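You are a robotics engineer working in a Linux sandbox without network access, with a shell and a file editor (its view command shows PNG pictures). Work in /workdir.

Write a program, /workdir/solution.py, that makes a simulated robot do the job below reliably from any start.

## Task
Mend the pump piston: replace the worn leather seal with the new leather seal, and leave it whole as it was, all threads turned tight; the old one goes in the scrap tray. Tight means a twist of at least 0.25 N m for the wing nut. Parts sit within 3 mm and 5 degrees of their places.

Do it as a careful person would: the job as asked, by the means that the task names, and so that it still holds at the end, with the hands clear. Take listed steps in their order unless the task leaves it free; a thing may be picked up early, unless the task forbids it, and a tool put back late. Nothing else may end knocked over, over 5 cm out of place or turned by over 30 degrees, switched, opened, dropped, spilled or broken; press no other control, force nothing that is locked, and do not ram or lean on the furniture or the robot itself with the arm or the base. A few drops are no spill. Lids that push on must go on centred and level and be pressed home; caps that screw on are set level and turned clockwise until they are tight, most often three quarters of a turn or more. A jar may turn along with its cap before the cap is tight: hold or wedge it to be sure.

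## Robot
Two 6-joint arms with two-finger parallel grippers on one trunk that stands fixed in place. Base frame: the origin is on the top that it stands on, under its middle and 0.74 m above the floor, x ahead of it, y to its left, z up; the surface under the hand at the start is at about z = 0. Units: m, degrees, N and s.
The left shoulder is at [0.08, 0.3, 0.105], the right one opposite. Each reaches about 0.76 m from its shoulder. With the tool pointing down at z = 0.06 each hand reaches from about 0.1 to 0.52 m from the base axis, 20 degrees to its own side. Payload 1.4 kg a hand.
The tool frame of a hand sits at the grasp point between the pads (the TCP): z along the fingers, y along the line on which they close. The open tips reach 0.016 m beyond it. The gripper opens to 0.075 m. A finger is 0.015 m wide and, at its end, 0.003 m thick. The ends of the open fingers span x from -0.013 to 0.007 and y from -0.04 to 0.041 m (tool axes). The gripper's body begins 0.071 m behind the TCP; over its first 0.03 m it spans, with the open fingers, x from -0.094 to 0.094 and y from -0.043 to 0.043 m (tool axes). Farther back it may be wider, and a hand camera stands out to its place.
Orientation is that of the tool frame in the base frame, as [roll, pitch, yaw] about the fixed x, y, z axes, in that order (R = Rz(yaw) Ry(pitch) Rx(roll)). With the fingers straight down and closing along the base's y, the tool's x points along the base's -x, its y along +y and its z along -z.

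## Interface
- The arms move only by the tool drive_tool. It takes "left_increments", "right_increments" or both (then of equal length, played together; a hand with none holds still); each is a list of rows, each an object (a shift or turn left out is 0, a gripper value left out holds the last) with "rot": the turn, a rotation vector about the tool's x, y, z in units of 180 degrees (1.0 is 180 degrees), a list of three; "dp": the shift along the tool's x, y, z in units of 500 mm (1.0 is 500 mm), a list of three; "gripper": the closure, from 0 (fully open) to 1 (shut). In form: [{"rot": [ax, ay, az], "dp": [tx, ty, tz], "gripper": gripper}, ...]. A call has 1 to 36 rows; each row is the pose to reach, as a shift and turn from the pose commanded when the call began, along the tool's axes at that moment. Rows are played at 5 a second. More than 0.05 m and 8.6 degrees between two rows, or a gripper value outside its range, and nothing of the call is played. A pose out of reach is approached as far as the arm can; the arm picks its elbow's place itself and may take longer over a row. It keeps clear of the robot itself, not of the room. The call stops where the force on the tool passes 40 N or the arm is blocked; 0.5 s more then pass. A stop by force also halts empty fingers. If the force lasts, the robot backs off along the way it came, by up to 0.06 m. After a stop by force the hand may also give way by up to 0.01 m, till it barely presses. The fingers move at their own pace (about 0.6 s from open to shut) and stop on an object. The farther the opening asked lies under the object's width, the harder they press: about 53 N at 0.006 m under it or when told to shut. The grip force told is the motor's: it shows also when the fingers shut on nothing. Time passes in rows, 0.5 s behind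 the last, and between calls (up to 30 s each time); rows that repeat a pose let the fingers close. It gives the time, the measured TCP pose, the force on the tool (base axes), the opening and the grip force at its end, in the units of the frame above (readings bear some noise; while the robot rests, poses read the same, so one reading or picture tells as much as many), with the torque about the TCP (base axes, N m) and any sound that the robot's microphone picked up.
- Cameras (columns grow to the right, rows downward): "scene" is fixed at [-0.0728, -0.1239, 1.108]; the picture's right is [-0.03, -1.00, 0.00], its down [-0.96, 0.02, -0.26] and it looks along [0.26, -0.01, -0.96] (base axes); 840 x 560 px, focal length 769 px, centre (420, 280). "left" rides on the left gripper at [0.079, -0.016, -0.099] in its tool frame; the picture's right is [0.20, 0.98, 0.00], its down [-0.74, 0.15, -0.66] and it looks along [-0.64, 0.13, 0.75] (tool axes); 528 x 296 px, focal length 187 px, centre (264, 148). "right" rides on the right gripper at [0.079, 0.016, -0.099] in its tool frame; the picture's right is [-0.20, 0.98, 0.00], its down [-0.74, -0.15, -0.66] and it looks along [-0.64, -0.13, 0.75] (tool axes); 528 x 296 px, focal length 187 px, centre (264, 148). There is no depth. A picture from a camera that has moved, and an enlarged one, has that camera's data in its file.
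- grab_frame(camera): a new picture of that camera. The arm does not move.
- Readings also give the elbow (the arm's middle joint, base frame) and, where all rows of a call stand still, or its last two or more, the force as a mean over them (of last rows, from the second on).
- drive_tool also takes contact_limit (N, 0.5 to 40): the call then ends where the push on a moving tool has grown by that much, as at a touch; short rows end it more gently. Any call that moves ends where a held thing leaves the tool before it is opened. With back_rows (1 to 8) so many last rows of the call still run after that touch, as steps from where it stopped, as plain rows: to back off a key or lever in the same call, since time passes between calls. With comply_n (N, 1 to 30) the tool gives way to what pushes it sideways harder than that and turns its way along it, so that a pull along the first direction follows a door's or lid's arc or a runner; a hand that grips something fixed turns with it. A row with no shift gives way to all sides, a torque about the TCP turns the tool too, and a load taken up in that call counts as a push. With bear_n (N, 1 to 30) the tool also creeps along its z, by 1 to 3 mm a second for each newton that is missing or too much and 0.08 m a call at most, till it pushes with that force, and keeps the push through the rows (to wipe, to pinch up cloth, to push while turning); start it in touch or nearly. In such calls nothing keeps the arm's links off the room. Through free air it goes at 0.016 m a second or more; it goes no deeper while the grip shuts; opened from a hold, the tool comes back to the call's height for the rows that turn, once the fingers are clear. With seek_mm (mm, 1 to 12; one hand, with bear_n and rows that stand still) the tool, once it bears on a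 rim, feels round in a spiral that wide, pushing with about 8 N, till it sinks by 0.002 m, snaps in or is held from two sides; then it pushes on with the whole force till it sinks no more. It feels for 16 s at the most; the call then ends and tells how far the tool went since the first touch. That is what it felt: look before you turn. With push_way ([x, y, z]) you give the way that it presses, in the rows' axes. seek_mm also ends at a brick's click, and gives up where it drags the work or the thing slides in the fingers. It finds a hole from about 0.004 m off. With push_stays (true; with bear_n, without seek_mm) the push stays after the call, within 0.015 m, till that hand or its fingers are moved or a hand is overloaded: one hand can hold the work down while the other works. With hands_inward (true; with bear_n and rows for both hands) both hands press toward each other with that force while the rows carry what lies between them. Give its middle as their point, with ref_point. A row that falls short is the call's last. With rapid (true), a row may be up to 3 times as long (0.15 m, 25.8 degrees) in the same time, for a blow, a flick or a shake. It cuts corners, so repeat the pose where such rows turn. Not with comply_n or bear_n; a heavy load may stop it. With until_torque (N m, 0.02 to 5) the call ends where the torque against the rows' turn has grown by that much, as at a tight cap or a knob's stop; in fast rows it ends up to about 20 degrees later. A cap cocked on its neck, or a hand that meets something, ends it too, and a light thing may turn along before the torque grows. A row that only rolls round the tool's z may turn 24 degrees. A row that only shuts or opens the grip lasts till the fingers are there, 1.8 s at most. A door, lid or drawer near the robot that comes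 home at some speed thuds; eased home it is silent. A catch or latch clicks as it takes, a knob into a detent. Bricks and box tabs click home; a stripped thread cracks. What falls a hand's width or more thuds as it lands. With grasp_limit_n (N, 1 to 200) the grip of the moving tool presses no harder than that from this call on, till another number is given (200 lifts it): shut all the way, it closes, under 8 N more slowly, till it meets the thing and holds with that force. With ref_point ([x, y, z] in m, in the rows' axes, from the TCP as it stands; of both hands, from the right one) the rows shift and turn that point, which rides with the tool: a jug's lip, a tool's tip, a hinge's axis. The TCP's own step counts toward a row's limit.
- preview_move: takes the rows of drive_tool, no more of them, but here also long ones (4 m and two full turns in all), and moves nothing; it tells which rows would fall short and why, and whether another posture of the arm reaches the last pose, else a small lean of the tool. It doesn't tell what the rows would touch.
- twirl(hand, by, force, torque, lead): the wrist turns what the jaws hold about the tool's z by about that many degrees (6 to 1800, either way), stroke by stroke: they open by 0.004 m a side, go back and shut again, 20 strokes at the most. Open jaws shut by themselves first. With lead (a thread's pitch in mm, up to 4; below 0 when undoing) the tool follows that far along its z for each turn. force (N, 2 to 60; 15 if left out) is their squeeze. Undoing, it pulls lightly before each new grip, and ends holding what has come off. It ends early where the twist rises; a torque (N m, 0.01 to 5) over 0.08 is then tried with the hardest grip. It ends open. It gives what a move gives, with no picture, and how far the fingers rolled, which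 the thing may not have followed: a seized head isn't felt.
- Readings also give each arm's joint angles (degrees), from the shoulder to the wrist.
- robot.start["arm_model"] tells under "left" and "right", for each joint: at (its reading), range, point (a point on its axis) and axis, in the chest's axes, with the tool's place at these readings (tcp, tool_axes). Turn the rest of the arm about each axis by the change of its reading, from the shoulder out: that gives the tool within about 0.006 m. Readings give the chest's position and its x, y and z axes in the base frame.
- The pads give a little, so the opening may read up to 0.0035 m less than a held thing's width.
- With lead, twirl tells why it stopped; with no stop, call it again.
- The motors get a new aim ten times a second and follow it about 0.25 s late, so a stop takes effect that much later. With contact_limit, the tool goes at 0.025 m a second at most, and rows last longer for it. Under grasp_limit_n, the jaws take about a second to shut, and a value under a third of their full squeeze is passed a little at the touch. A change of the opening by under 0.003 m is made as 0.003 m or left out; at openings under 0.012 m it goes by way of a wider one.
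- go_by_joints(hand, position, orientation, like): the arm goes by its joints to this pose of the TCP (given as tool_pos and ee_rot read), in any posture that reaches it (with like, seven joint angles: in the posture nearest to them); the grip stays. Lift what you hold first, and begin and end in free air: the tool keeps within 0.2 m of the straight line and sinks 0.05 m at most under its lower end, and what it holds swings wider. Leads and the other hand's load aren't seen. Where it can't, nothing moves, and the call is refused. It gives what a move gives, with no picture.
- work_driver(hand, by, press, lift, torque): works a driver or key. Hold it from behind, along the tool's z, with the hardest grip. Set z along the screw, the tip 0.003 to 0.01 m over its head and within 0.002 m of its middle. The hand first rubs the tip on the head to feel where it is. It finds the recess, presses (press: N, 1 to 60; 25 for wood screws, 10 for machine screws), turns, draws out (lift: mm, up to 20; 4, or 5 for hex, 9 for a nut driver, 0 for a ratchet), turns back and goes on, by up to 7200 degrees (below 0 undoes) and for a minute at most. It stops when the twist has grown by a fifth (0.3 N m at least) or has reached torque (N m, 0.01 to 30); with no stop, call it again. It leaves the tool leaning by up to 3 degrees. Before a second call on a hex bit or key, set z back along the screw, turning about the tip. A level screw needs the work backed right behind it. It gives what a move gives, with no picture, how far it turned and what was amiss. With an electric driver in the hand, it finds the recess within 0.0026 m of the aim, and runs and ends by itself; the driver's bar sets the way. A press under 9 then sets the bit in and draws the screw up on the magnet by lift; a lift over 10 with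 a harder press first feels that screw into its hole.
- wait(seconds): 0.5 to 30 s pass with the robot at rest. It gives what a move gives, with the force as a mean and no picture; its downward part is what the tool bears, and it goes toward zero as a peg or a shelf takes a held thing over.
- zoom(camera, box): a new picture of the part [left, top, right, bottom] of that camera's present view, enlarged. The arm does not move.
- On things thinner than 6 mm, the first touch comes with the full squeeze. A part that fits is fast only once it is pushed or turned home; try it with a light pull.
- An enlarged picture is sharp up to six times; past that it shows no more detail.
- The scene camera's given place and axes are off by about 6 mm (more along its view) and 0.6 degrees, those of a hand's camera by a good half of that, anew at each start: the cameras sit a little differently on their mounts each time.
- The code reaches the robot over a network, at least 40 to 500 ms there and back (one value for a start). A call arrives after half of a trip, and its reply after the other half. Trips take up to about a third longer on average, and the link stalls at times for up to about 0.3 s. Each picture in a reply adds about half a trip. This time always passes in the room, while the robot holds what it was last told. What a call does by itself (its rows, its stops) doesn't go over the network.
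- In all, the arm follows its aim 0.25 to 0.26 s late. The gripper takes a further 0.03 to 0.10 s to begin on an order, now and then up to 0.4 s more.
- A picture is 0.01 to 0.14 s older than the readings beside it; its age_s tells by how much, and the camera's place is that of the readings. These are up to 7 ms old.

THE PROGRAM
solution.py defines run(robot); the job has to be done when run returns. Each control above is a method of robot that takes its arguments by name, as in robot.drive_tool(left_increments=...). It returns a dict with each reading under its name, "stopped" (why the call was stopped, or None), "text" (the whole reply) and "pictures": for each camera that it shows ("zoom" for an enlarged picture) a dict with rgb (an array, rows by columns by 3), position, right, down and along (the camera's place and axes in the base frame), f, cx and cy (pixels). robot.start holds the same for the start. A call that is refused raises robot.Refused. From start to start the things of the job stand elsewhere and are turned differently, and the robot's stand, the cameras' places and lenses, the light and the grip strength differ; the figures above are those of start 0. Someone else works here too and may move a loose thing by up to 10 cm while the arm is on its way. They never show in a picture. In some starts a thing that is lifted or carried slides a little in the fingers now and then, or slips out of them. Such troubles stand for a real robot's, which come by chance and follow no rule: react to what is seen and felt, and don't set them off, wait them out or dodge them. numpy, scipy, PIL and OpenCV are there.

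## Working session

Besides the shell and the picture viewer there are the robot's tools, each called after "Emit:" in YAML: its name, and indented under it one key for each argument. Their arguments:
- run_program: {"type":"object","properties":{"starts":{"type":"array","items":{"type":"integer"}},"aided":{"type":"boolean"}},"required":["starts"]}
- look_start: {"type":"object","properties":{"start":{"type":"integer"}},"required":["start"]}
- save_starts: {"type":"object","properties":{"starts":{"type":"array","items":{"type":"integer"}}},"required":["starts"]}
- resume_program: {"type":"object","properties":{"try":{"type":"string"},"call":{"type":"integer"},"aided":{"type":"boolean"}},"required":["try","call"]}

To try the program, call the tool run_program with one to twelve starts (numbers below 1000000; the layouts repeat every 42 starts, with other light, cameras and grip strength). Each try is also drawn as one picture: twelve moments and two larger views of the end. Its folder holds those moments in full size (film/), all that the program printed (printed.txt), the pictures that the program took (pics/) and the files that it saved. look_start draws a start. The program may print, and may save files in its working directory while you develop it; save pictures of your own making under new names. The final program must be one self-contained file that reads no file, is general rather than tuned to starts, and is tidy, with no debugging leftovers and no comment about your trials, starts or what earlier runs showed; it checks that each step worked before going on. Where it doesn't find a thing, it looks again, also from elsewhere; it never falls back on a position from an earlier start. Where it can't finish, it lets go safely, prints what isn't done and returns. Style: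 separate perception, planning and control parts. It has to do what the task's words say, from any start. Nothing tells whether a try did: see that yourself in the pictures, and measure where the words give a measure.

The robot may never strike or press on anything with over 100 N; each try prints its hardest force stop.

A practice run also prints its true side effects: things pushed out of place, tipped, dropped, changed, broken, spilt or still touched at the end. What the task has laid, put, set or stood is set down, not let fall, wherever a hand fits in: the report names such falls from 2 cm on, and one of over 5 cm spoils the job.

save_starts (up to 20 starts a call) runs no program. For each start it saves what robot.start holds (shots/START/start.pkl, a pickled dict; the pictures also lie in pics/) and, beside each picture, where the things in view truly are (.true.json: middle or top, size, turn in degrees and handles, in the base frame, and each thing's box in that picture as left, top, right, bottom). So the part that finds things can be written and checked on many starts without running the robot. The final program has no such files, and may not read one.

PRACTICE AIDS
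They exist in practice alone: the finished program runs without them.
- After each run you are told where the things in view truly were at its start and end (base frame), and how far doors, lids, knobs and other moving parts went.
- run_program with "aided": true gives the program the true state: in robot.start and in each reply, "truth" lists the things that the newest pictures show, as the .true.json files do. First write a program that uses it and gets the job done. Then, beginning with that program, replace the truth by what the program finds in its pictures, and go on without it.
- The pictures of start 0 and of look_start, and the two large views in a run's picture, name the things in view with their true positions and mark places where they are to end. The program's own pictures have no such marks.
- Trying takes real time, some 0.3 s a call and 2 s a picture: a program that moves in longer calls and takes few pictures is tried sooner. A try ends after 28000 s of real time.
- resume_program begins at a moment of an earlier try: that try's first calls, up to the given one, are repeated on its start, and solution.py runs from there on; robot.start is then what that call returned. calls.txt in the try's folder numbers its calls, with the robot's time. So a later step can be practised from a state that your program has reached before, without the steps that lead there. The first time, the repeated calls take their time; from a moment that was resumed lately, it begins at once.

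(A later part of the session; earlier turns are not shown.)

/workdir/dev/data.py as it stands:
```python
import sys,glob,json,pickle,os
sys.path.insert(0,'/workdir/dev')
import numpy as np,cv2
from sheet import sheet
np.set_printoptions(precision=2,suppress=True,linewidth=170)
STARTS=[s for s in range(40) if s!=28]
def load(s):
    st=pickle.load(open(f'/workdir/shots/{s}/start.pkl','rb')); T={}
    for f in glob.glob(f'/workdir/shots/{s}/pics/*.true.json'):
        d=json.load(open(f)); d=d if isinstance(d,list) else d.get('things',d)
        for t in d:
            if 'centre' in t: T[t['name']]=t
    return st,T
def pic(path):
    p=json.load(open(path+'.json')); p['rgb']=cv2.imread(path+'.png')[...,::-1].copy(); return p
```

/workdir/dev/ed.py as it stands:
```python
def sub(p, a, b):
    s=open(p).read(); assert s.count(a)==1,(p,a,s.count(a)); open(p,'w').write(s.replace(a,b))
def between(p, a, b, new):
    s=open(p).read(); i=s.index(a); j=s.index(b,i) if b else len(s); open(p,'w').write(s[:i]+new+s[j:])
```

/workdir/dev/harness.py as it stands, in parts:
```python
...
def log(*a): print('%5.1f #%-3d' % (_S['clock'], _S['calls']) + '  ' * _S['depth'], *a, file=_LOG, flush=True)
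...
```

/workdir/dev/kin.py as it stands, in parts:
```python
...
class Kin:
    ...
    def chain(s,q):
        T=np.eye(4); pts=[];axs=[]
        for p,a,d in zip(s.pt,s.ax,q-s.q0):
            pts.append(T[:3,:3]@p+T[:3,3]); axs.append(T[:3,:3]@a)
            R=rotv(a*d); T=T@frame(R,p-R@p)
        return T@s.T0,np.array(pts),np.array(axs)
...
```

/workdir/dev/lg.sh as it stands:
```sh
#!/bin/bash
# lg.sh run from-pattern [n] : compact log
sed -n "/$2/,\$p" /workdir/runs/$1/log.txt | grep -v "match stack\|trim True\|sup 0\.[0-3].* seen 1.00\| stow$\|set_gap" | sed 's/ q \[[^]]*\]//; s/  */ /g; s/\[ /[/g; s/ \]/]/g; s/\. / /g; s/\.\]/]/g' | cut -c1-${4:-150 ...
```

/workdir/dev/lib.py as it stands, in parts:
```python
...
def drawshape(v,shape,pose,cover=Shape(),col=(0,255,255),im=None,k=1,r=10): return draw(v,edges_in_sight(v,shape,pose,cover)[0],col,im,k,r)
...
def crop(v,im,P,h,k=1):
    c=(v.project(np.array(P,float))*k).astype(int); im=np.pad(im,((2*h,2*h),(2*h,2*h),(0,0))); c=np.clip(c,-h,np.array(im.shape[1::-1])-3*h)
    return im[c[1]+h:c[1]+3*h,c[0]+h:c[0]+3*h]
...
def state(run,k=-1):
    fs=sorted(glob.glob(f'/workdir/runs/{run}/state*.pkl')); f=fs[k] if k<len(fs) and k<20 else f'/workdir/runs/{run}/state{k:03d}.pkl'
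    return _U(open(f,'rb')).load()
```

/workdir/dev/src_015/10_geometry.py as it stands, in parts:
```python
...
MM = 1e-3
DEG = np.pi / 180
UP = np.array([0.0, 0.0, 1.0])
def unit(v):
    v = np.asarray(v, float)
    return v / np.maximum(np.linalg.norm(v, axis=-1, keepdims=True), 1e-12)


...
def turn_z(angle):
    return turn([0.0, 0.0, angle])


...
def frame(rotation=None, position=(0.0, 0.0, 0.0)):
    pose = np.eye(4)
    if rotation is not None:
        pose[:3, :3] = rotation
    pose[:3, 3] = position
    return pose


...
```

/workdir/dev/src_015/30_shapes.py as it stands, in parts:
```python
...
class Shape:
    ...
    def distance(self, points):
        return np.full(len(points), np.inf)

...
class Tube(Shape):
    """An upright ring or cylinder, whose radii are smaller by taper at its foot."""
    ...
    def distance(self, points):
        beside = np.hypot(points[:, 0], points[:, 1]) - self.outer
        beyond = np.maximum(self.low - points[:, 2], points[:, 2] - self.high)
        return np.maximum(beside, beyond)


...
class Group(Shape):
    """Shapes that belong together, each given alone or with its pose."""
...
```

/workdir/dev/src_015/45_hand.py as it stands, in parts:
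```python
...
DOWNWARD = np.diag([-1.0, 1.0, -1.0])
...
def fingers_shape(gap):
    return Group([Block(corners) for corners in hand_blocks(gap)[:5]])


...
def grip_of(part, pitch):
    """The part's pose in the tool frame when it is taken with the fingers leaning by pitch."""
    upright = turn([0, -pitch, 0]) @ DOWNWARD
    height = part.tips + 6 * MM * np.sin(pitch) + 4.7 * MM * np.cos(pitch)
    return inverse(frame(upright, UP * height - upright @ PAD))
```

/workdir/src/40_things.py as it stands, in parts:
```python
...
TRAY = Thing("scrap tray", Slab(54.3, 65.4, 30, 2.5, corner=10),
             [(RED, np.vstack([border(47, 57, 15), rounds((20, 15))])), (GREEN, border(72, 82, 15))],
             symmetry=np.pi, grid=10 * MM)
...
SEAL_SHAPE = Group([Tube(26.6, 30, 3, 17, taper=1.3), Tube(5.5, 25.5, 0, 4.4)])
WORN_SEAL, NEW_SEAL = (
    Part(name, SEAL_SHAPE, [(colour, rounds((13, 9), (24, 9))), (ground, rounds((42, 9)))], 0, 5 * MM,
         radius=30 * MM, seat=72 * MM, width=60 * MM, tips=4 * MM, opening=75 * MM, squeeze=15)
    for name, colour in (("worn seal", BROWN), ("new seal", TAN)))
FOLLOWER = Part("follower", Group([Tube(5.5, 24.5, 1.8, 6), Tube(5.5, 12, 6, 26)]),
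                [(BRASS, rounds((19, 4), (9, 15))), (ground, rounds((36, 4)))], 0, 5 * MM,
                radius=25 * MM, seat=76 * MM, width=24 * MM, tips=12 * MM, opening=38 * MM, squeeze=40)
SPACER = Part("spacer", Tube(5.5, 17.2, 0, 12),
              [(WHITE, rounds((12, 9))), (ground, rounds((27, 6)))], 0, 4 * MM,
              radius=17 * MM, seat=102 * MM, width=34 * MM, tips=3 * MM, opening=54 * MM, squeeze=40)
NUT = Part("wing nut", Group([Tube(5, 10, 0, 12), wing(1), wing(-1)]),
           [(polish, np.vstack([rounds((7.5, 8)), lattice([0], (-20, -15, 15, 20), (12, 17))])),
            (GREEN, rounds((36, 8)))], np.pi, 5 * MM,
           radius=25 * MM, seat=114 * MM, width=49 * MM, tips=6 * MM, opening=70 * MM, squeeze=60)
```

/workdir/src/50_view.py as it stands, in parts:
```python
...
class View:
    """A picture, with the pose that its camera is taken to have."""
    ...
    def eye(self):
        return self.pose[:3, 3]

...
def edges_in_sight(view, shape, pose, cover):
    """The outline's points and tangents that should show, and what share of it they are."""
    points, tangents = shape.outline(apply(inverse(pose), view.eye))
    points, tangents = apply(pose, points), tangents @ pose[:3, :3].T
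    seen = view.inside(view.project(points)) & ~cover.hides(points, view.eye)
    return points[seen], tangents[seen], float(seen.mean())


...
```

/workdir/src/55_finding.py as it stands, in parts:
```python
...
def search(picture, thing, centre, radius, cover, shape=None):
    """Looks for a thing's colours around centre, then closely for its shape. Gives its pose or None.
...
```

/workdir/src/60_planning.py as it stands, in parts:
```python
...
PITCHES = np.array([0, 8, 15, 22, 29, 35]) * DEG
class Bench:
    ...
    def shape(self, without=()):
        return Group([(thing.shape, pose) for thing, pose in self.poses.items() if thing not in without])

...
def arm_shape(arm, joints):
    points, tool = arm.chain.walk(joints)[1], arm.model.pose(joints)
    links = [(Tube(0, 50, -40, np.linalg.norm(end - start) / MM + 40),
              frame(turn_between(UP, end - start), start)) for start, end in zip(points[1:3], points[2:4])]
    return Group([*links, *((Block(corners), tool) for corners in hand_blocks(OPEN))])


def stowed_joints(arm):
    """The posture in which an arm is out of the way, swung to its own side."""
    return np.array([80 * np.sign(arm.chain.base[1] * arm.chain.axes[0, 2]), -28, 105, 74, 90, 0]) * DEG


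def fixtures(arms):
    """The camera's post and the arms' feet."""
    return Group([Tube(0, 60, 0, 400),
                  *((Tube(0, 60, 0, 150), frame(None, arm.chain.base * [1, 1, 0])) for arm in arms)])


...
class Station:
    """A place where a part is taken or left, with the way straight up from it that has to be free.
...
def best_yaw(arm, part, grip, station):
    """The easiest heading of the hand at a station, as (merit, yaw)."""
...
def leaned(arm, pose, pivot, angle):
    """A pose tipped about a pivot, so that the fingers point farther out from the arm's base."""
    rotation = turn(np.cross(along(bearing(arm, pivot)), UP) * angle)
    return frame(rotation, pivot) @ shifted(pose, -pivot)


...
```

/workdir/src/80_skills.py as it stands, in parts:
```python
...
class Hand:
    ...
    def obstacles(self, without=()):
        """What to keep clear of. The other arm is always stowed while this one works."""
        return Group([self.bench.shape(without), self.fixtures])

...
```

```bash
cd /workdir; grep -n "set_down\|take \|SETBACK\|choose\|-> (\|match follower\|close_on" runs/020_start25/log.txt | sed 's/  */ /g' | cut -c1-150 | head -50; tail -2 runs/020_start25/log.txt | cut -c1-200; dev/lg.sh 020_start21 "set_down St\[ *3[34]" 22 190
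```

```text
175:199.9 #115 set_down St[184. 46. 0.]
189:213.0 #121 choose spacer .
190:213.0 #121 -> (left 0.262)
192:213.0 #121 take spacer 0.262
194:222.7 #122 close_on spacer [303.6 65.7 102. ] -0.766 [ 3.4 0. 19.8]
204:229.8 #127 set_down St[304. 206. 0.]
218:238.8 #133 choose follower .
219:238.8 #133 -> (left 0.262)
221:238.8 #133 take follower 0.262
223:248.9 #134 close_on follower [303.6 65.7 76. ] -0.766 [ 5.7 0. 28.5]
231:256.4 #139 match follower pic 139 sup 0.86 seen 0.87 at [303.1 66.2 142.6] d [ 0.3 -0.2 0.1 -0.1 -0.1 0. ]
233:256.4 #139 set_down St[184. -34. 0.]
235:259.5 #141 match follower pic 141 sup 0.92 seen 0.87 at [181.7 -31.6 38.3] d [-0. 0. 0.1 -0.2 -0. 0. ]
244:265.2 #145 match follower pic 145 sup 0.88 seen 1.00 at [181.9 -32.7 1.8] d [ 0. 0.1 0.7 -0.5 0.1 -0. ]
247:265.2 #145 choose worn seal .
248:265.2 #145 -> (right 0.262)
265:301.9 #159 take worn seal 0.262
267:303.7 #160 close_on worn seal [303.6 65.7 72. ] 0.983 [ 3.6 0. 20.7]
283:319.6 #171 set_down St[ 324. -207. 4.]
297:329.4 #177 choose new seal .
298:329.4 #177 -> (left 0.262)
301:335.4 #178 take new seal 0.262
306:341.2 #181 close_on new seal [402.2 165.1 -0. ] -0.382 [ 3.6 0. 20.7]
352:369.4 #203 choose follower .
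353:369.4 #203 -> (left 0.262)
355:369.4 #203 take follower 0.262
358:373.7 #205 match follower pic 205 sup 0.01 seen 0.96 at [180.6 -66.3 2.6] d [ -1.3 -33.6 0.8 -0. 0.1 -0. ]
359:373.7 #207 match follower pic 207 sup 0.89 seen 0.57 at [101.5 2.6 1.2] d [-0.3 5.3 1.2 -0.4 0. 0. ]
361:373.7 #207 SETBACK in take the left hand has no room for the follower
364:375.6 #208 choose follower .
365:375.6 #208 -> (None None)
367:375.6 #208 choose follower .
368:375.6 #208 -> (None None)
369:375.6 #208 SETBACK in put_aside no hand can take the follower
372:386.9 #209 choose follower .
373:386.9 #209 -> (None None)
375:386.9 #209 choose follower .
376:386.9 #209 -> (None None)
377:386.9 #209 SETBACK in put_aside no hand can take the follower
380:398.7 #210 choose follower .
381:398.7 #210 -> (None None)
383:398.7 #210 choose follower .
384:398.7 #210 -> (None None)
385:398.7 #210 SETBACK in put_aside no hand can take the follower
388:411.3 #211 choose follower .
389:411.3 #211 -> (None None)
391:411.3 #211 choose follower .
392:411.3 #211 -> (None None)
393:411.3 #211 SETBACK in put_aside no hand can take the follower
396:423.0 #212 choose follower .
444.6 #215 left errors [ 0.42  0.11 -0.37 -1.06 -0.05  0.4  -1.09  0.15 -0.32 -0.07 -0.11 -0.47  0.21  0.55 -0.07] lead [0.59 1.29 0.86 1.27 1.31 1.   0.34 0.84 0.72 1.43 1.27 0.6 ] break [2.7  2.02 1
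444.6 #215 right errors [-0.75  0.35  0.06  0.74  0.52 -0.22 -0.78  0.11  0.28 -0.28  0.29 -0.39  0.24 -0.14 -0.07] lead [0.26 1.54 1.15 1.84 1.2  1.17 0.59 1.36 1.35 1.36 1.39 1.54] break [1.7  1.7  
172.0 #102 set_down St[332 312 0]
176.6 #103 glide l n15 err [-1.6 0.2 0.1] at [330 312 63] F[-1 -0 -0] Tz 0.04 gap 48.1/60
176.6 #104 match nut pic 104 sup 0.68 seen 1.00 at [330.5 311.8 40.3] d [-0.2 -0.1 0.2 0.1 -0.6 -0]
176.6 #104 see_held True grip [3.4 -0.2 22.2] tilt 0.4 at [330.5 311.8 40.3]
176.6 #104 lower [332.4 311.6 0] 0.043
179.2 #105 glide l n7 err [-1.4 0.5 2.2] at [330 312 22] F[0 -1 4] Tz -0.04 gap 48.1/60
179.2 #105 -> True
179.2 #105 let_go
182.2 #107 glide l n5 err [-0.4 0.8 -0.1] at [321 312 76] F[-0 -0 0] Tz 0.01 gap 61.1/0
182.2 #107 see_on_table wing nut
182.2 #108 match nut pic 108 sup 0.78 seen 1.00 at [331.3 312.7 0.2] d [0.4 0.5 0.5 0.1 -0.1 0.3]
182.2 #108 -> True
182.2 #108 put_aside spacer
182.2 #108 choose spacer .
182.2 #108 -> (left 0.140)
182.2 #108 take spacer 0.140
191.8 #109 glide l n7 err [-0.9 0.1 0.8] at [304 175 177] F[0 -1 0] Tz 0.06 gap 54.0/0
191.8 #109 close_on spacer [312.4 171.6 102] -0.470 [2.2 0 19.4]
193.9 #110 glide l n5 err [-1.4 0.8 -0.5] at [311 173 127] F[1 -0 1] Tz -0.03 gap 54.0/0
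196.3 #112 glide l n2 err [0 -0.4 1] at [312 171 123] F[0 -1 2] Tz -0.01 gap 54.0/0
197.9 #113 shut F[-1 0 0] Tz -0.01 gap 33.7/36
197.9 #113 lift 0.135
```

```bash
cd /workdir/dev && cat > t.py <<'E'
from lib import *
ims=[]
for s in (4,26,0,13,22,7,25,31,35,12):
    st,T=load(s); v=View(st['pictures']['scene'])
    print(s,v.eye)
    im=None;k=2
    for sh,col in ((Tube(0,60,0,400),(0,255,255)),(Tube(0,45,0,12),(255,0,0)),(Tube(0,18,0,400),(255,255,0))):
        im=drawshape(v,sh,np.eye(4),col=col,im=im,k=k,r=8)
    ims.append(crop(v,im,[0,0,0.2],180,k))
cv2.imwrite('../view/a.png',np.vstack([np.hstack(ims[:4]),np.hstack(ims[4:8])])[...,::-1])
E
python t.py
```

```text
4 [-0.14 -0.9   0.69]
26 [-0.2  -0.24  1.45]
0 [-0.07 -0.12  1.11]
13 [ 0.01 -0.03  1.13]
22 [-0.19  0.39  0.87]
7 [-0.31 -0.44  1.16]
25 [ 0.07 -0.02  0.99]
31 [-0.03  0.4   0.93]
35 [-0.14  0.32  0.91]
12 [0.07 0.16 1.06]
```

View /workdir/view/a.png

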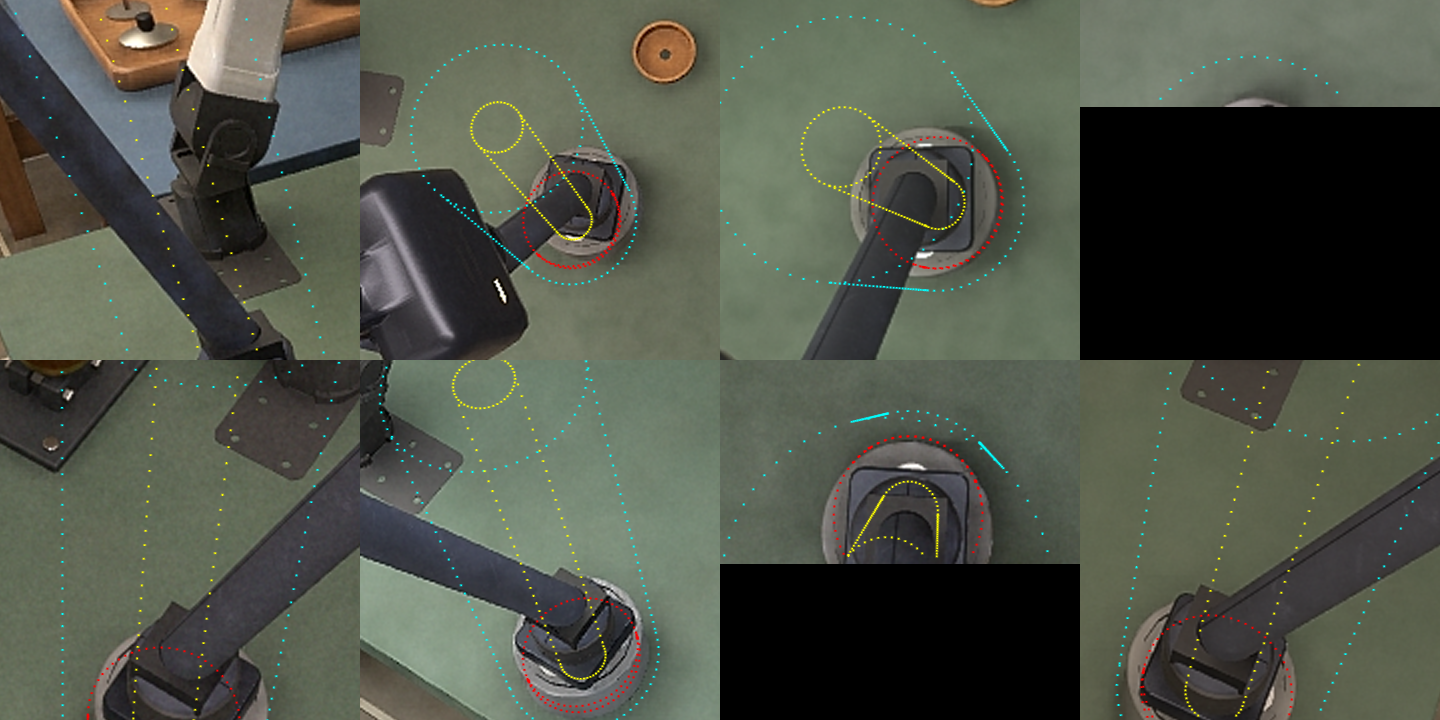

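```bash
cd /workdir && python - <<'E'
import sys; sys.path.insert(0,'dev')
from ed import *
sub('src/60_planning.py','''Group([Tube(0, 60, 0, 400),
''','''Group([Tube(0, 50, 0, 65), Tube(0, 30, 0, 400),
''')
E
cd dev && cat > t.py <<'E'
from lib import *
import time
from multiprocessing import Pool
job=state('020_start25',203); b=job.bench
for h,o in zip(job.hands,job.hands[::-1]): h.fixtures=Group([fixtures([h.arm,o.arm]), arm_shape(o.arm, stowed_joints(o.arm))])
part={'f':FOLLOWER,'n':NUT,'s':NEW_SEAL,'p':SPACER}[sys.argv[1]]
if part is NEW_SEAL: b.poses[part]=np.eye(4)
def row(x):
    line=''
    for y in np.arange(0.5,-0.41,-0.025):
        pos=np.array([x,y,0]); 
        if Group([b.shape([part]),job.hands[0].fixtures.members[0][0]]).distance(pos[None]+UP*3*MM)[0]<part.radius: line+='#'; continue
        ok=[]
        for h in job.hands:
            st=Station(pos,30*MM,h.obstacles([part]),[0.3,0.3+np.pi] if part.symmetry else None)
            ok.append(any(best_yaw(h.arm,part,grip_of(part,p),st)[0]>0 for p in PITCHES[[2,0,5]]))
        line+=' lr.'[ok[0]+2*ok[1]] if any(ok) else 'X'
    return '%.3f %s'%(x,line)
with Pool(2) as p: print('\n'.join(p.map(row,np.arange(0.525,0.0,-0.025))))
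E
time python t.py f; time python t.py n
```

```text
0.525 llllllll###################rrrrrrrrrr
0.500 llllllll###################rrrrrrrrrr
0.475 llllllll###################rrrrrrrrrr
0.450 llllllllllllll.............rrrrrrrrrr
0.425 lllllllllllll...............rrrrrrrrr
0.400 lllllllllllll............#######rrrrr
0.375 llllllllllll.............#######rrrrr
0.350 lllllllllll...#######....#######rrrrr
0.325 lllllllllll##########....#######rrrrr
0.300 llllllllll.##########....#######rrrrr
0.275 llllllllll.##########....#######rrrrr
0.250 lllllllll.....#######....#######rrrrr
0.225 lllllllll.........#.............rrrrr
0.200 lllllllll........###............rrrrr
0.175 lllllllll........###............rrrrr
0.150 llllllXXXXX.......##..........XXXXXrr
0.125 lllllX#####X.................X#####Xr
0.100 llllX######Xr...............l######XX
0.075 llllX#######X.......#.......X#######X
0.050 llllX#######X.....#####.....X#######X
0.025 llllX#######Xl...l#####r...rX#######X
0.525 llllllXX###################Xrrrrrrrrr
0.500 llllllXX###################rrrrrrrrrr
0.475 lllllllX###################rrrrrrrrrr
0.450 llllllllllllllXXXXX....rrrrrrrrrrrrrr
0.425 llllllllllllllXXXXX.....rrrrrrrrrrrrr
0.400 lllllllllllll.lllXl......#######Xrrrr
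0.375 lllllllllllll.lXXXXl....X#######Xrrrr
0.350 llllllllllll.l#######X..X#######Xrrrr
0.325 lllllllllll##########X..X#######Xrrrr
0.300 llllllllllX##########X..X#######Xrrrr
0.275 llllllllllX##########X..X#######Xrrrr
0.250 lllllllllll...#######....#######rrrrr
0.225 lllllllllll..........##...rrrrrrrrrrr
0.200 lllllXXXXXll........####...rrXXXXXrrr
0.175 llllXXXXXXXll......X####...rXXXXXXXrr
0.150 llllXXXXXXXXl......X###....rXXXXXXXXr
0.125 llllXX#####XXl.....ll.......XX#####XX
0.100 llllX######XXl...lllll......X######XX
0.075 llllX#######XX...lll#XX.....X#######X
0.050 lllXX#######XXll.X#####X...XX#######X
0.025 llllX#######Xlll.X#####XX.rrX#######X
real	0m23.500s
user	0m42.204s
sys	0m0.072s

real	0m4.151s
user	0m6.997s
sys	0m0.064s
```

```bash
cd /workdir && cat > dev/events.py <<'E'
import sys,glob,re
import numpy as np
for run in sys.argv[1:]:
  for d in sorted(glob.glob(f'/workdir/runs/{run}_start*'),key=lambda d:int(d.split('start')[-1])):
    L=open(d+'/log.txt').read().split('\n'); ev=[]
    for i,l in enumerate(L):
        t=l.split()[0] if l.strip() else ''
        if 'see_on_table' in l and 'tray' not in l:
            m=re.search(r'sup ([\d.]+).* d \[([^\]]*)\]',L[i+1])
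            if m:
                dd=np.array(m.group(2).split(),float)
                if float(m.group(1))<0.45 or np.hypot(*dd[:2])>12: ev.append(f"{t}:{l.split()[-1]} moved? sup{m.group(1)} d{np.hypot(*dd[:2]):.0f}")
        if 'SETBACK' in l: ev.append(t+':'+l.split('SETBACK in ')[1][:50])
        if '!!' in l and 'torque' not in l and 'left the tool' not in l: ev.append(t+':'+l.split('!!')[1][:70])
        if 'see_held' in l:
            m=re.search(r'tilt ([\d.]+)',l)
            if 'False' in l or float(m.group(1))>6: ev.append(t+':held '+('unseen' if 'False' in l else 'tilt'+m.group(1)))
    end=[l for l in L if 'end; real' in l]
    print(d.split('/')[-1],end[0].split()[0] if end else '?','|'.join(ev[:8]))
E
python dev/events.py 018 019 020
```

```text
018_start0 769.2 
018_start1 771.5 
018_start2 2294.3 
018_start3 2406.3 1600.9: drive_tool  stops so far: 1, the hardest at 40 N | stopped in row 2 (|1602.1: go_by_joints None stops so far: 1, the hardest at 40 N|1605.2: drive_tool None stops so far: 1, the hardest at 40 N|1607.7: drive_tool None stops so far: 1, the hardest at 40 N|1610.2: drive_tool None stops so far: 1, the hardest at 40 N|1613.6: drive_tool None stops so far: 1, the hardest at 40 N|1614.9: drive_tool None stops so far: 1, the hardest at 40 N|1617.3: drive_tool None stops so far: 1, the hardest at 40 N
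018_start4 359.1 83.4:survey the new seal is nowhere to be seen|152.2:survey the new seal is nowhere to be seen|220.9:survey the new seal is nowhere to be seen|290.6:survey the new seal is nowhere to be seen|359.1:survey the new seal is nowhere to be seen
018_start5 841.1 
018_start6 680.3 
018_start7 834.4 349.6:start_on_rod the follower left the fingers|355.8:follower moved? sup0.87 d24
018_start9 627.3 
018_start11 2054.1 
018_start12 724.8 
018_start34 719.4 
019_start2 743.8 
019_start3 764.8 
019_start4 779.1 31.2:calibrate the right hand cannot make out the pisto|255.4:seal moved? sup0.88 d13
019_start11 596.7 385.1:nut moved? sup0.17 d40
019_start13 673.0 
019_start14 600.3 311.4:lift the follower left the fingers
019_start15 657.3 
019_start16 701.1 335.6:follower moved? sup0.08 d25
019_start17 715.0 
019_start18 1073.1 244.9:set_down the follower left the fingers|423.5:held tilt7.4|519.8:held tilt6.5|782.8:start_on_rod the spacer does not go onto the rod
019_start19 751.8 
019_start20 727.9 
020_start21 669.7 261.4:set_down something is in the way of the worn seal
020_start22 579.9 
020_start23 723.3 
020_start24 939.6 
020_start25 444.6 373.7:follower moved? sup0.01 d34|373.7:take the left hand has no room for the follower|375.6:put_aside no hand can take the follower|386.9:put_aside no hand can take the follower|398.7:put_aside no hand can take the follower|411.3:put_aside no hand can take the follower|423.0:put_aside no hand can take the follower|435.4:put_aside putting the follower aside does not help
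020_start26 597.4 
020_start27 753.4 255.3:set_down the follower left the fingers|262.1:follower moved? sup0.20 d6
020_start29 744.0 286.9:set_down something is in the way of the worn seal
020_start30 760.3 
020_start31 596.1 
020_start32 629.9 
020_start33 667.1 
```

```bash
cd /workdir && n=$(grep -n "scrap worn" runs/020_start21/log.txt | head -1 | cut -d: -f1); sed -n "$n,\$p" runs/020_start21/log.txt | grep -v "match stack" | sed -n '1,400p' | grep -A22 "see_on_table scrap" | sed 's/  */ /g' | cut -c1-175 | head -60
```

```text
252.1 #142 see_on_table scrap tray
252.1 #144 match tray pic 144 sup 0.75 seen 1.00 at [364.2 -91.8 -12.7] d [ 10.8 -3.4 -12.7 -0.8 3.3 -0.5]
252.1 #144 match tray pic 144 sup 0.99 seen 0.75 at [ 345.2 -101.9 1.1] d [ -8.2 -13.5 1.1 -0.7 -0.2 -0.3]
252.1 #144 -> True
252.1 #144 set_down St[364. -92. 4.]
256.6 #145 glide l n12 err [-0.1 1.2 1. ] q [-0. -0.8 1.2 -0.7 0.3 0.2] at [363. -89. 78.] F[-7. 7. -4.] Tz 0.05 gap 59.9/14
256.6 #146 match seal pic 146 sup 0.70 seen 1.00 at [365.3 -90.5 57.3] d [ 1.1 0.2 2.3 1.3 -3.6 0. ]
256.6 #146 see_held True grip [ 2.9 1.1 20.6] tilt 4.1 at [365.3 -90.5 57.3]
256.6 #146 lower [364.2 -91.8 4. ] -1.172
259.4 #147 glide l n8 err [-1.6 3.1 26.5] q [ 0.3 -2.1 -2.3 3.6 1.2 -0.1] at [362. -86. 49.] F[ 3. -6. 12.] Tz 0.04 gap 59.9/13
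261.4 #148 glide l n5 err [-1.6 3.2 29.8] q [ 0.1 -2.9 -1.5 3.1 0.5 -0.1] at [362. -86. 48.] F[ 0. -4. 12.] Tz 0.05 gap 59.9/13
261.4 #148 -> False
261.4 #148 SETBACK in set_down something is in the way of the worn seal
261.4 #148 retreat
262.1 #149 lift 0.040
263.5 #150 glide l n2 err [ 0.1 -1.2 5.9] q [ 0.1 -0.7 0. -0.2 0. -0. ] at [361. -88. 76.] F[-2. 4. -1.] Tz 0.00 gap 59.9/13
263.5 #150 park left
263.5 #151 match seal pic 151 sup 0.69 seen 1.00 at [362.7 -90.6 55.8] d [ 0. -0.1 -0.1 0. 0. 0. ]
263.5 #151 see_held True grip [ 2.8 1.1 20.7] tilt 2.2 at [362.7 -90.6 55.8]
263.5 #151 set_down St[212. -28. 0.]
267.5 #152 glide l n9 err [ 0.3 1.1 -3.8] q [-0.2 0.6 0.1 0. -0.2 0. ] at [212. -25. 57.] F[ 1. -3. 0.] Tz -0.01 gap 59.9/13
267.5 #153 match seal pic 153 sup 0.54 seen 1.00 at [212.5 -27. 36.3] d [-0.1 0.1 0.1 0.1 -0. -0. ]
267.5 #153 see_held True grip [ 2.9 1.1 20.5] tilt 0.8 at [212.5 -27. 36.3]
--
322.6 #181 see_on_table scrap tray
322.6 #183 match tray pic 183 sup 0.19 seen 0.60 at [ 362.7 -142.5 -0.1] d [-11.6 -50.7 -0.1 0. 0.1 -23. ]
322.6 #183 match tray pic 183 sup 0.15 seen 0.65 at [ 357.5 -105.8 -1.5] d [-16.7 -14. -1.5 -0. -0.1 -1. ]
322.6 #184 match tray pic 184 sup 0.98 seen 0.50 at [ 320.4 -100.3 5.9] d [-3.8 1.5 5.9 0.5 0.2 0.5]
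322.6 #184 match tray pic 184 sup 0.93 seen 0.58 at [334.3 -97.3 -6.1] d [10.1 4.6 -6.1 -0.7 -0. 0.2]
322.6 #184 -> True
322.6 #184 set_down St[334. -97. 4.]
326.4 #185 glide r n7 err [ 0.4 0.3 -2.1] q [ 0. 0.5 -0.2 -0. -0.1 -0.7] at [335. -97. 72.] F[ 0. -1. -0.] Tz 0.11 gap 59.2/13
326.4 #186 match seal pic 186 sup 0.76 seen 0.98 at [334.6 -96.9 52. ] d [-0.1 0.1 0.1 0.1 0. -0. ]
326.4 #186 see_held True grip [-0. 0. 20.] tilt 0.3 at [334.6 -96.9 52. ]
326.4 #186 lower [334.3 -97.3 4. ] 0.113
329.1 #187 glide r n8 err [-1.3 0.3 0.8] q [-0. -0.4 0.4 -0.1 -0.2 0.6] at [333. -97. 22.] F[-2. -2. 0.] Tz -0.04 gap 59.2/12
329.1 #187 -> True
329.1 #187 let_go
330.1 #188 set_gap F[0. 0. 1.] Tz 0.01 gap 72.2/0
332.0 #189 glide r n5 err [ 0.2 0.2 -1.1] q [ 0. -0.1 0.4 -0.5 0. -0.1] at [333. -97. 76.] F[-0. -0. -1.] Tz -0.01 gap 72.2/0
332.0 #189 see_on_table worn seal
332.0 #190 match seal pic 190 sup 0.92 seen 1.00 at [332.1 -97.1 2.6] d [-1. -0.3 0.3 -0.1 0.5 0. ]
332.0 #190 -> True
332.0 #190 fit new seal
332.0 #190 choose new seal .
332.0 #190 -> (left 0.000)
332.0 #190 stow
```

```bash
cd /workdir && grep -h -A3 "see_on_table scrap" runs/0{19,20}_*/log.txt | grep -v "^--" | awk '/see_on_table/{printf "\n"} /match/{sub(/.*sup /,""); sub(/ d \[.*/,""); gsub(/  +/," "); printf "%s || ", $0}'; cd dev; cat > t.py <<'E'
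from lib import *
n=[l.split('pic ')[1].split()[0] for l in open('../runs/020_start29/log.txt') if 'match tray' in l]; print(n)
ims=[cv2.imread('../runs/020_start21/fit144.jpg'),cv2.imread('../runs/020_start21/fit184.jpg')]+[cv2.imread('../runs/020_start29/fit%03d.jpg'%int(k)) for k in (n[4],n[-3])]
ims=[cv2.resize(i,(700,392)) for i in ims]
cv2.imwrite('../view/a.png',np.vstack([np.hstack(ims[:2]),np.hstack(ims[2:])]))
E
python t.py
```

```text
0.87 seen 0.68 at [ 325.5 -220.2 -5.6] || 0.74 seen 0.57 at [ 312. -215.1 0.1] || 
0.57 seen 0.79 at [ 277.7 -556.9 -0.2] || 0.95 seen 0.70 at [ 288.9 -545.8 -0.3] || 
0.97 seen 0.80 at [ 322.9 -450.6 -0.2] || 0.62 seen 0.78 at [ 312.6 -461.6 -1.1] || 
0.96 seen 0.71 at [ 332.1 -207.6 -5. ] || 0.72 seen 0.61 at [ 318.8 -201.7 -0.1] || 
0.98 seen 0.72 at [ 340.3 -212.5 -6. ] || 0.72 seen 0.62 at [ 326.7 -207.3 -0.6] || 
0.89 seen 0.72 at [ 335.6 -199. -4.6] || 0.74 seen 0.63 at [ 322.8 -191.9 -0.8] || 
0.94 seen 0.71 at [ 273.3 -251.9 -1.2] || 0.71 seen 0.61 at [ 261.5 -242.2 0.4] || 
0.85 seen 0.72 at [ 274.3 -259.7 -4.3] || 0.70 seen 0.61 at [ 261. -252.6 -0.2] || 
0.87 seen 0.72 at [ 326.5 -186.9 -6.4] || 0.61 seen 0.64 at [ 316.4 -197.4 -8.3] || 
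0.85 seen 0.72 at [ 299.8 -255.1 -5. ] || 0.70 seen 0.61 at [ 286. -248.8 -0.2] || 
0.90 seen 0.59 at [ 308.6 -207.8 -5. ] || 0.73 seen 0.60 at [ 311.8 -201.4 -0.7] || 
0.53 seen 0.87 at [ 287.7 -575.9 -0.1] || 0.96 seen 0.78 at [ 296.4 -564.1 2.2] || 
0.75 seen 1.00 at [364.2 -91.8 -12.7] || 0.99 seen 0.75 at [ 345.2 -101.9 1.1] || 
0.19 seen 0.60 at [ 362.7 -142.5 -0.1] || 0.15 seen 0.65 at [ 357.5 -105.8 -1.5] || 0.98 seen 0.50 at [ 320.4 -100.3 5.9] || 
0.60 seen 0.78 at [ 218.8 -457.9 -0.6] || 0.97 seen 0.72 at [ 229.5 -446.6 -0.2] || 
0.94 seen 0.71 at [ 326.6 -201.1 -5.5] || 0.72 seen 0.62 at [ 313.3 -195.5 -0.4] || 
0.98 seen 0.72 at [ 328.1 -203.3 -6.1] || 0.73 seen 0.64 at [ 314.9 -197.3 -1.2] || 
0.97 seen 0.71 at [ 323.7 -207.3 -3.4] || 0.73 seen 0.62 at [ 311.3 -199.5 -0.1] || 
0.61 seen 0.75 at [ 247.4 -526.4 4.4] || 0.99 seen 0.68 at [ 262.5 -516.2 0.2] || 
0.89 seen 0.71 at [ 316.2 -208.6 -3.6] || 0.73 seen 0.62 at [ 303.6 -201.2 -0.1] || 
0.80 seen 0.94 at [360.1 -94.1 -14.3] || 0.98 seen 0.74 at [ 339.7 -104.9 2.3] || 
0.85 seen 0.52 at [308.1 -98.4 -1.1] || 0.95 seen 0.57 at [ 320.1 -104.4 -5.4] || 
0.90 seen 0.70 at [ 335.4 -295.7 -4.4] || 0.66 seen 0.61 at [ 321.5 -288.3 -0.2] || 
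0.95 seen 0.76 at [ 287.3 -444.9 -2.3] || 0.63 seen 0.59 at [ 249.1 -456.1 -0.2] || 
0.95 seen 0.72 at [ 323.7 -200.6 -6.1] || 0.72 seen 0.62 at [ 310.1 -195.7 -0.2] || 
0.96 seen 0.86 at [ 279.8 -446.8 -0.5] || 0.54 seen 0.70 at [ 241.7 -457.8 -0.2] || ['6', '6', '13', '13', '143', '143', '183', '183', '383', '383']
```

View /workdir/view/a.png

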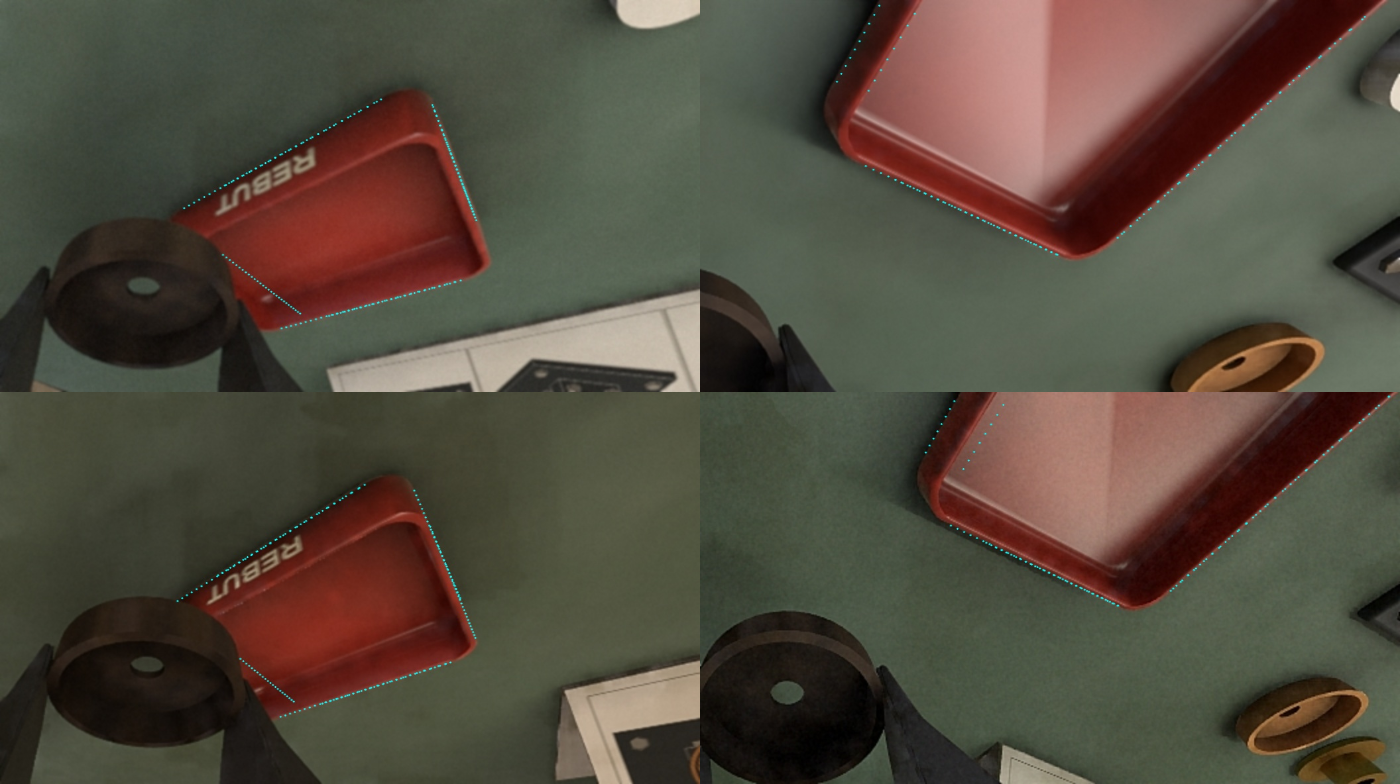

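```bash
cd /workdir/dev && cat > t.py <<'E'
from lib import *
job=state('020_start21',1)
for h in job.hands:
    arm=h.arm; sgn=np.sign(arm.mount[1,3])
    print(arm.side,arm.mount[:3,3]*1e3)
    for d in (260,300,340):
      for ahead in (0.38,0.5,0.6,0.7,0.85):
        row=[]
        for side in (0.4,0.5,0.6,0.7,0.8,-0.6,-0.7,-0.8,-0.9,-1.0):
            seen=[]
            for yaw in (0,45,90,135):
              for lean in (0,25):
                target=np.array([0.35,arm.chain.base[1],0]); rot=DOWNWARD
                sight=unit([-ahead,side*sgn,1])*d*MM
                pose=leaned(arm,frame(rot,target-rot@(arm.mount[:3,3]+sight)),target,lean*DEG)
                v=copy.copy(arm.camera.whole); v.pose=pose@arm.mount
                cover=Group([(fingers_shape(0.06),pose),(SEAL_SHAPE,pose@grip_of(WORN_SEAL,15*DEG))])
                seen.append(edges_in_sight(v,TRAY.shape,frame(turn_z(yaw*DEG),target),cover)[2])
            row.append('%.2f'%min(seen))
        print(d,ahead,' '.join(row))
    break
E
python t.py
```

```text
left [ 79.25 -16.34 -99.47]
260 0.38 0.73 0.72 0.71 0.61 0.50 0.75 0.97 1.00 1.00 0.90
260 0.5 0.75 0.96 0.88 0.72 0.61 0.68 0.72 0.74 0.93 0.97
260 0.6 0.73 0.75 0.95 0.95 0.70 0.60 0.66 0.70 0.72 0.73
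260 0.7 0.61 0.69 0.75 0.75 0.75 0.55 0.54 0.62 0.65 0.70
260 0.85 0.60 0.55 0.65 0.71 0.53 0.47 0.56 0.55 0.54 0.58
300 0.38 0.84 0.73 0.72 0.66 0.53 0.93 1.00 1.00 1.00 1.00
300 0.5 0.89 1.00 0.99 0.91 0.68 0.71 0.75 0.95 1.00 1.00
300 0.6 0.75 0.90 1.00 1.00 0.75 0.60 0.69 0.72 0.74 0.92
300 0.7 0.67 0.73 0.75 1.00 0.95 0.53 0.58 0.63 0.70 0.72
300 0.85 0.50 0.58 0.68 0.73 0.75 0.45 0.53 0.51 0.54 0.62
340 0.38 0.96 0.84 0.73 0.72 0.58 1.00 1.00 1.00 1.00 1.00
340 0.5 1.00 1.00 1.00 1.00 0.75 0.73 0.75 1.00 1.00 1.00
340 0.6 0.75 1.00 1.00 1.00 0.97 0.65 0.72 0.74 0.94 1.00
340 0.7 0.69 0.75 0.99 1.00 1.00 0.52 0.60 0.68 0.72 0.73
340 0.85 0.50 0.62 0.72 0.75 0.97 0.42 0.48 0.50 0.57 0.64
```

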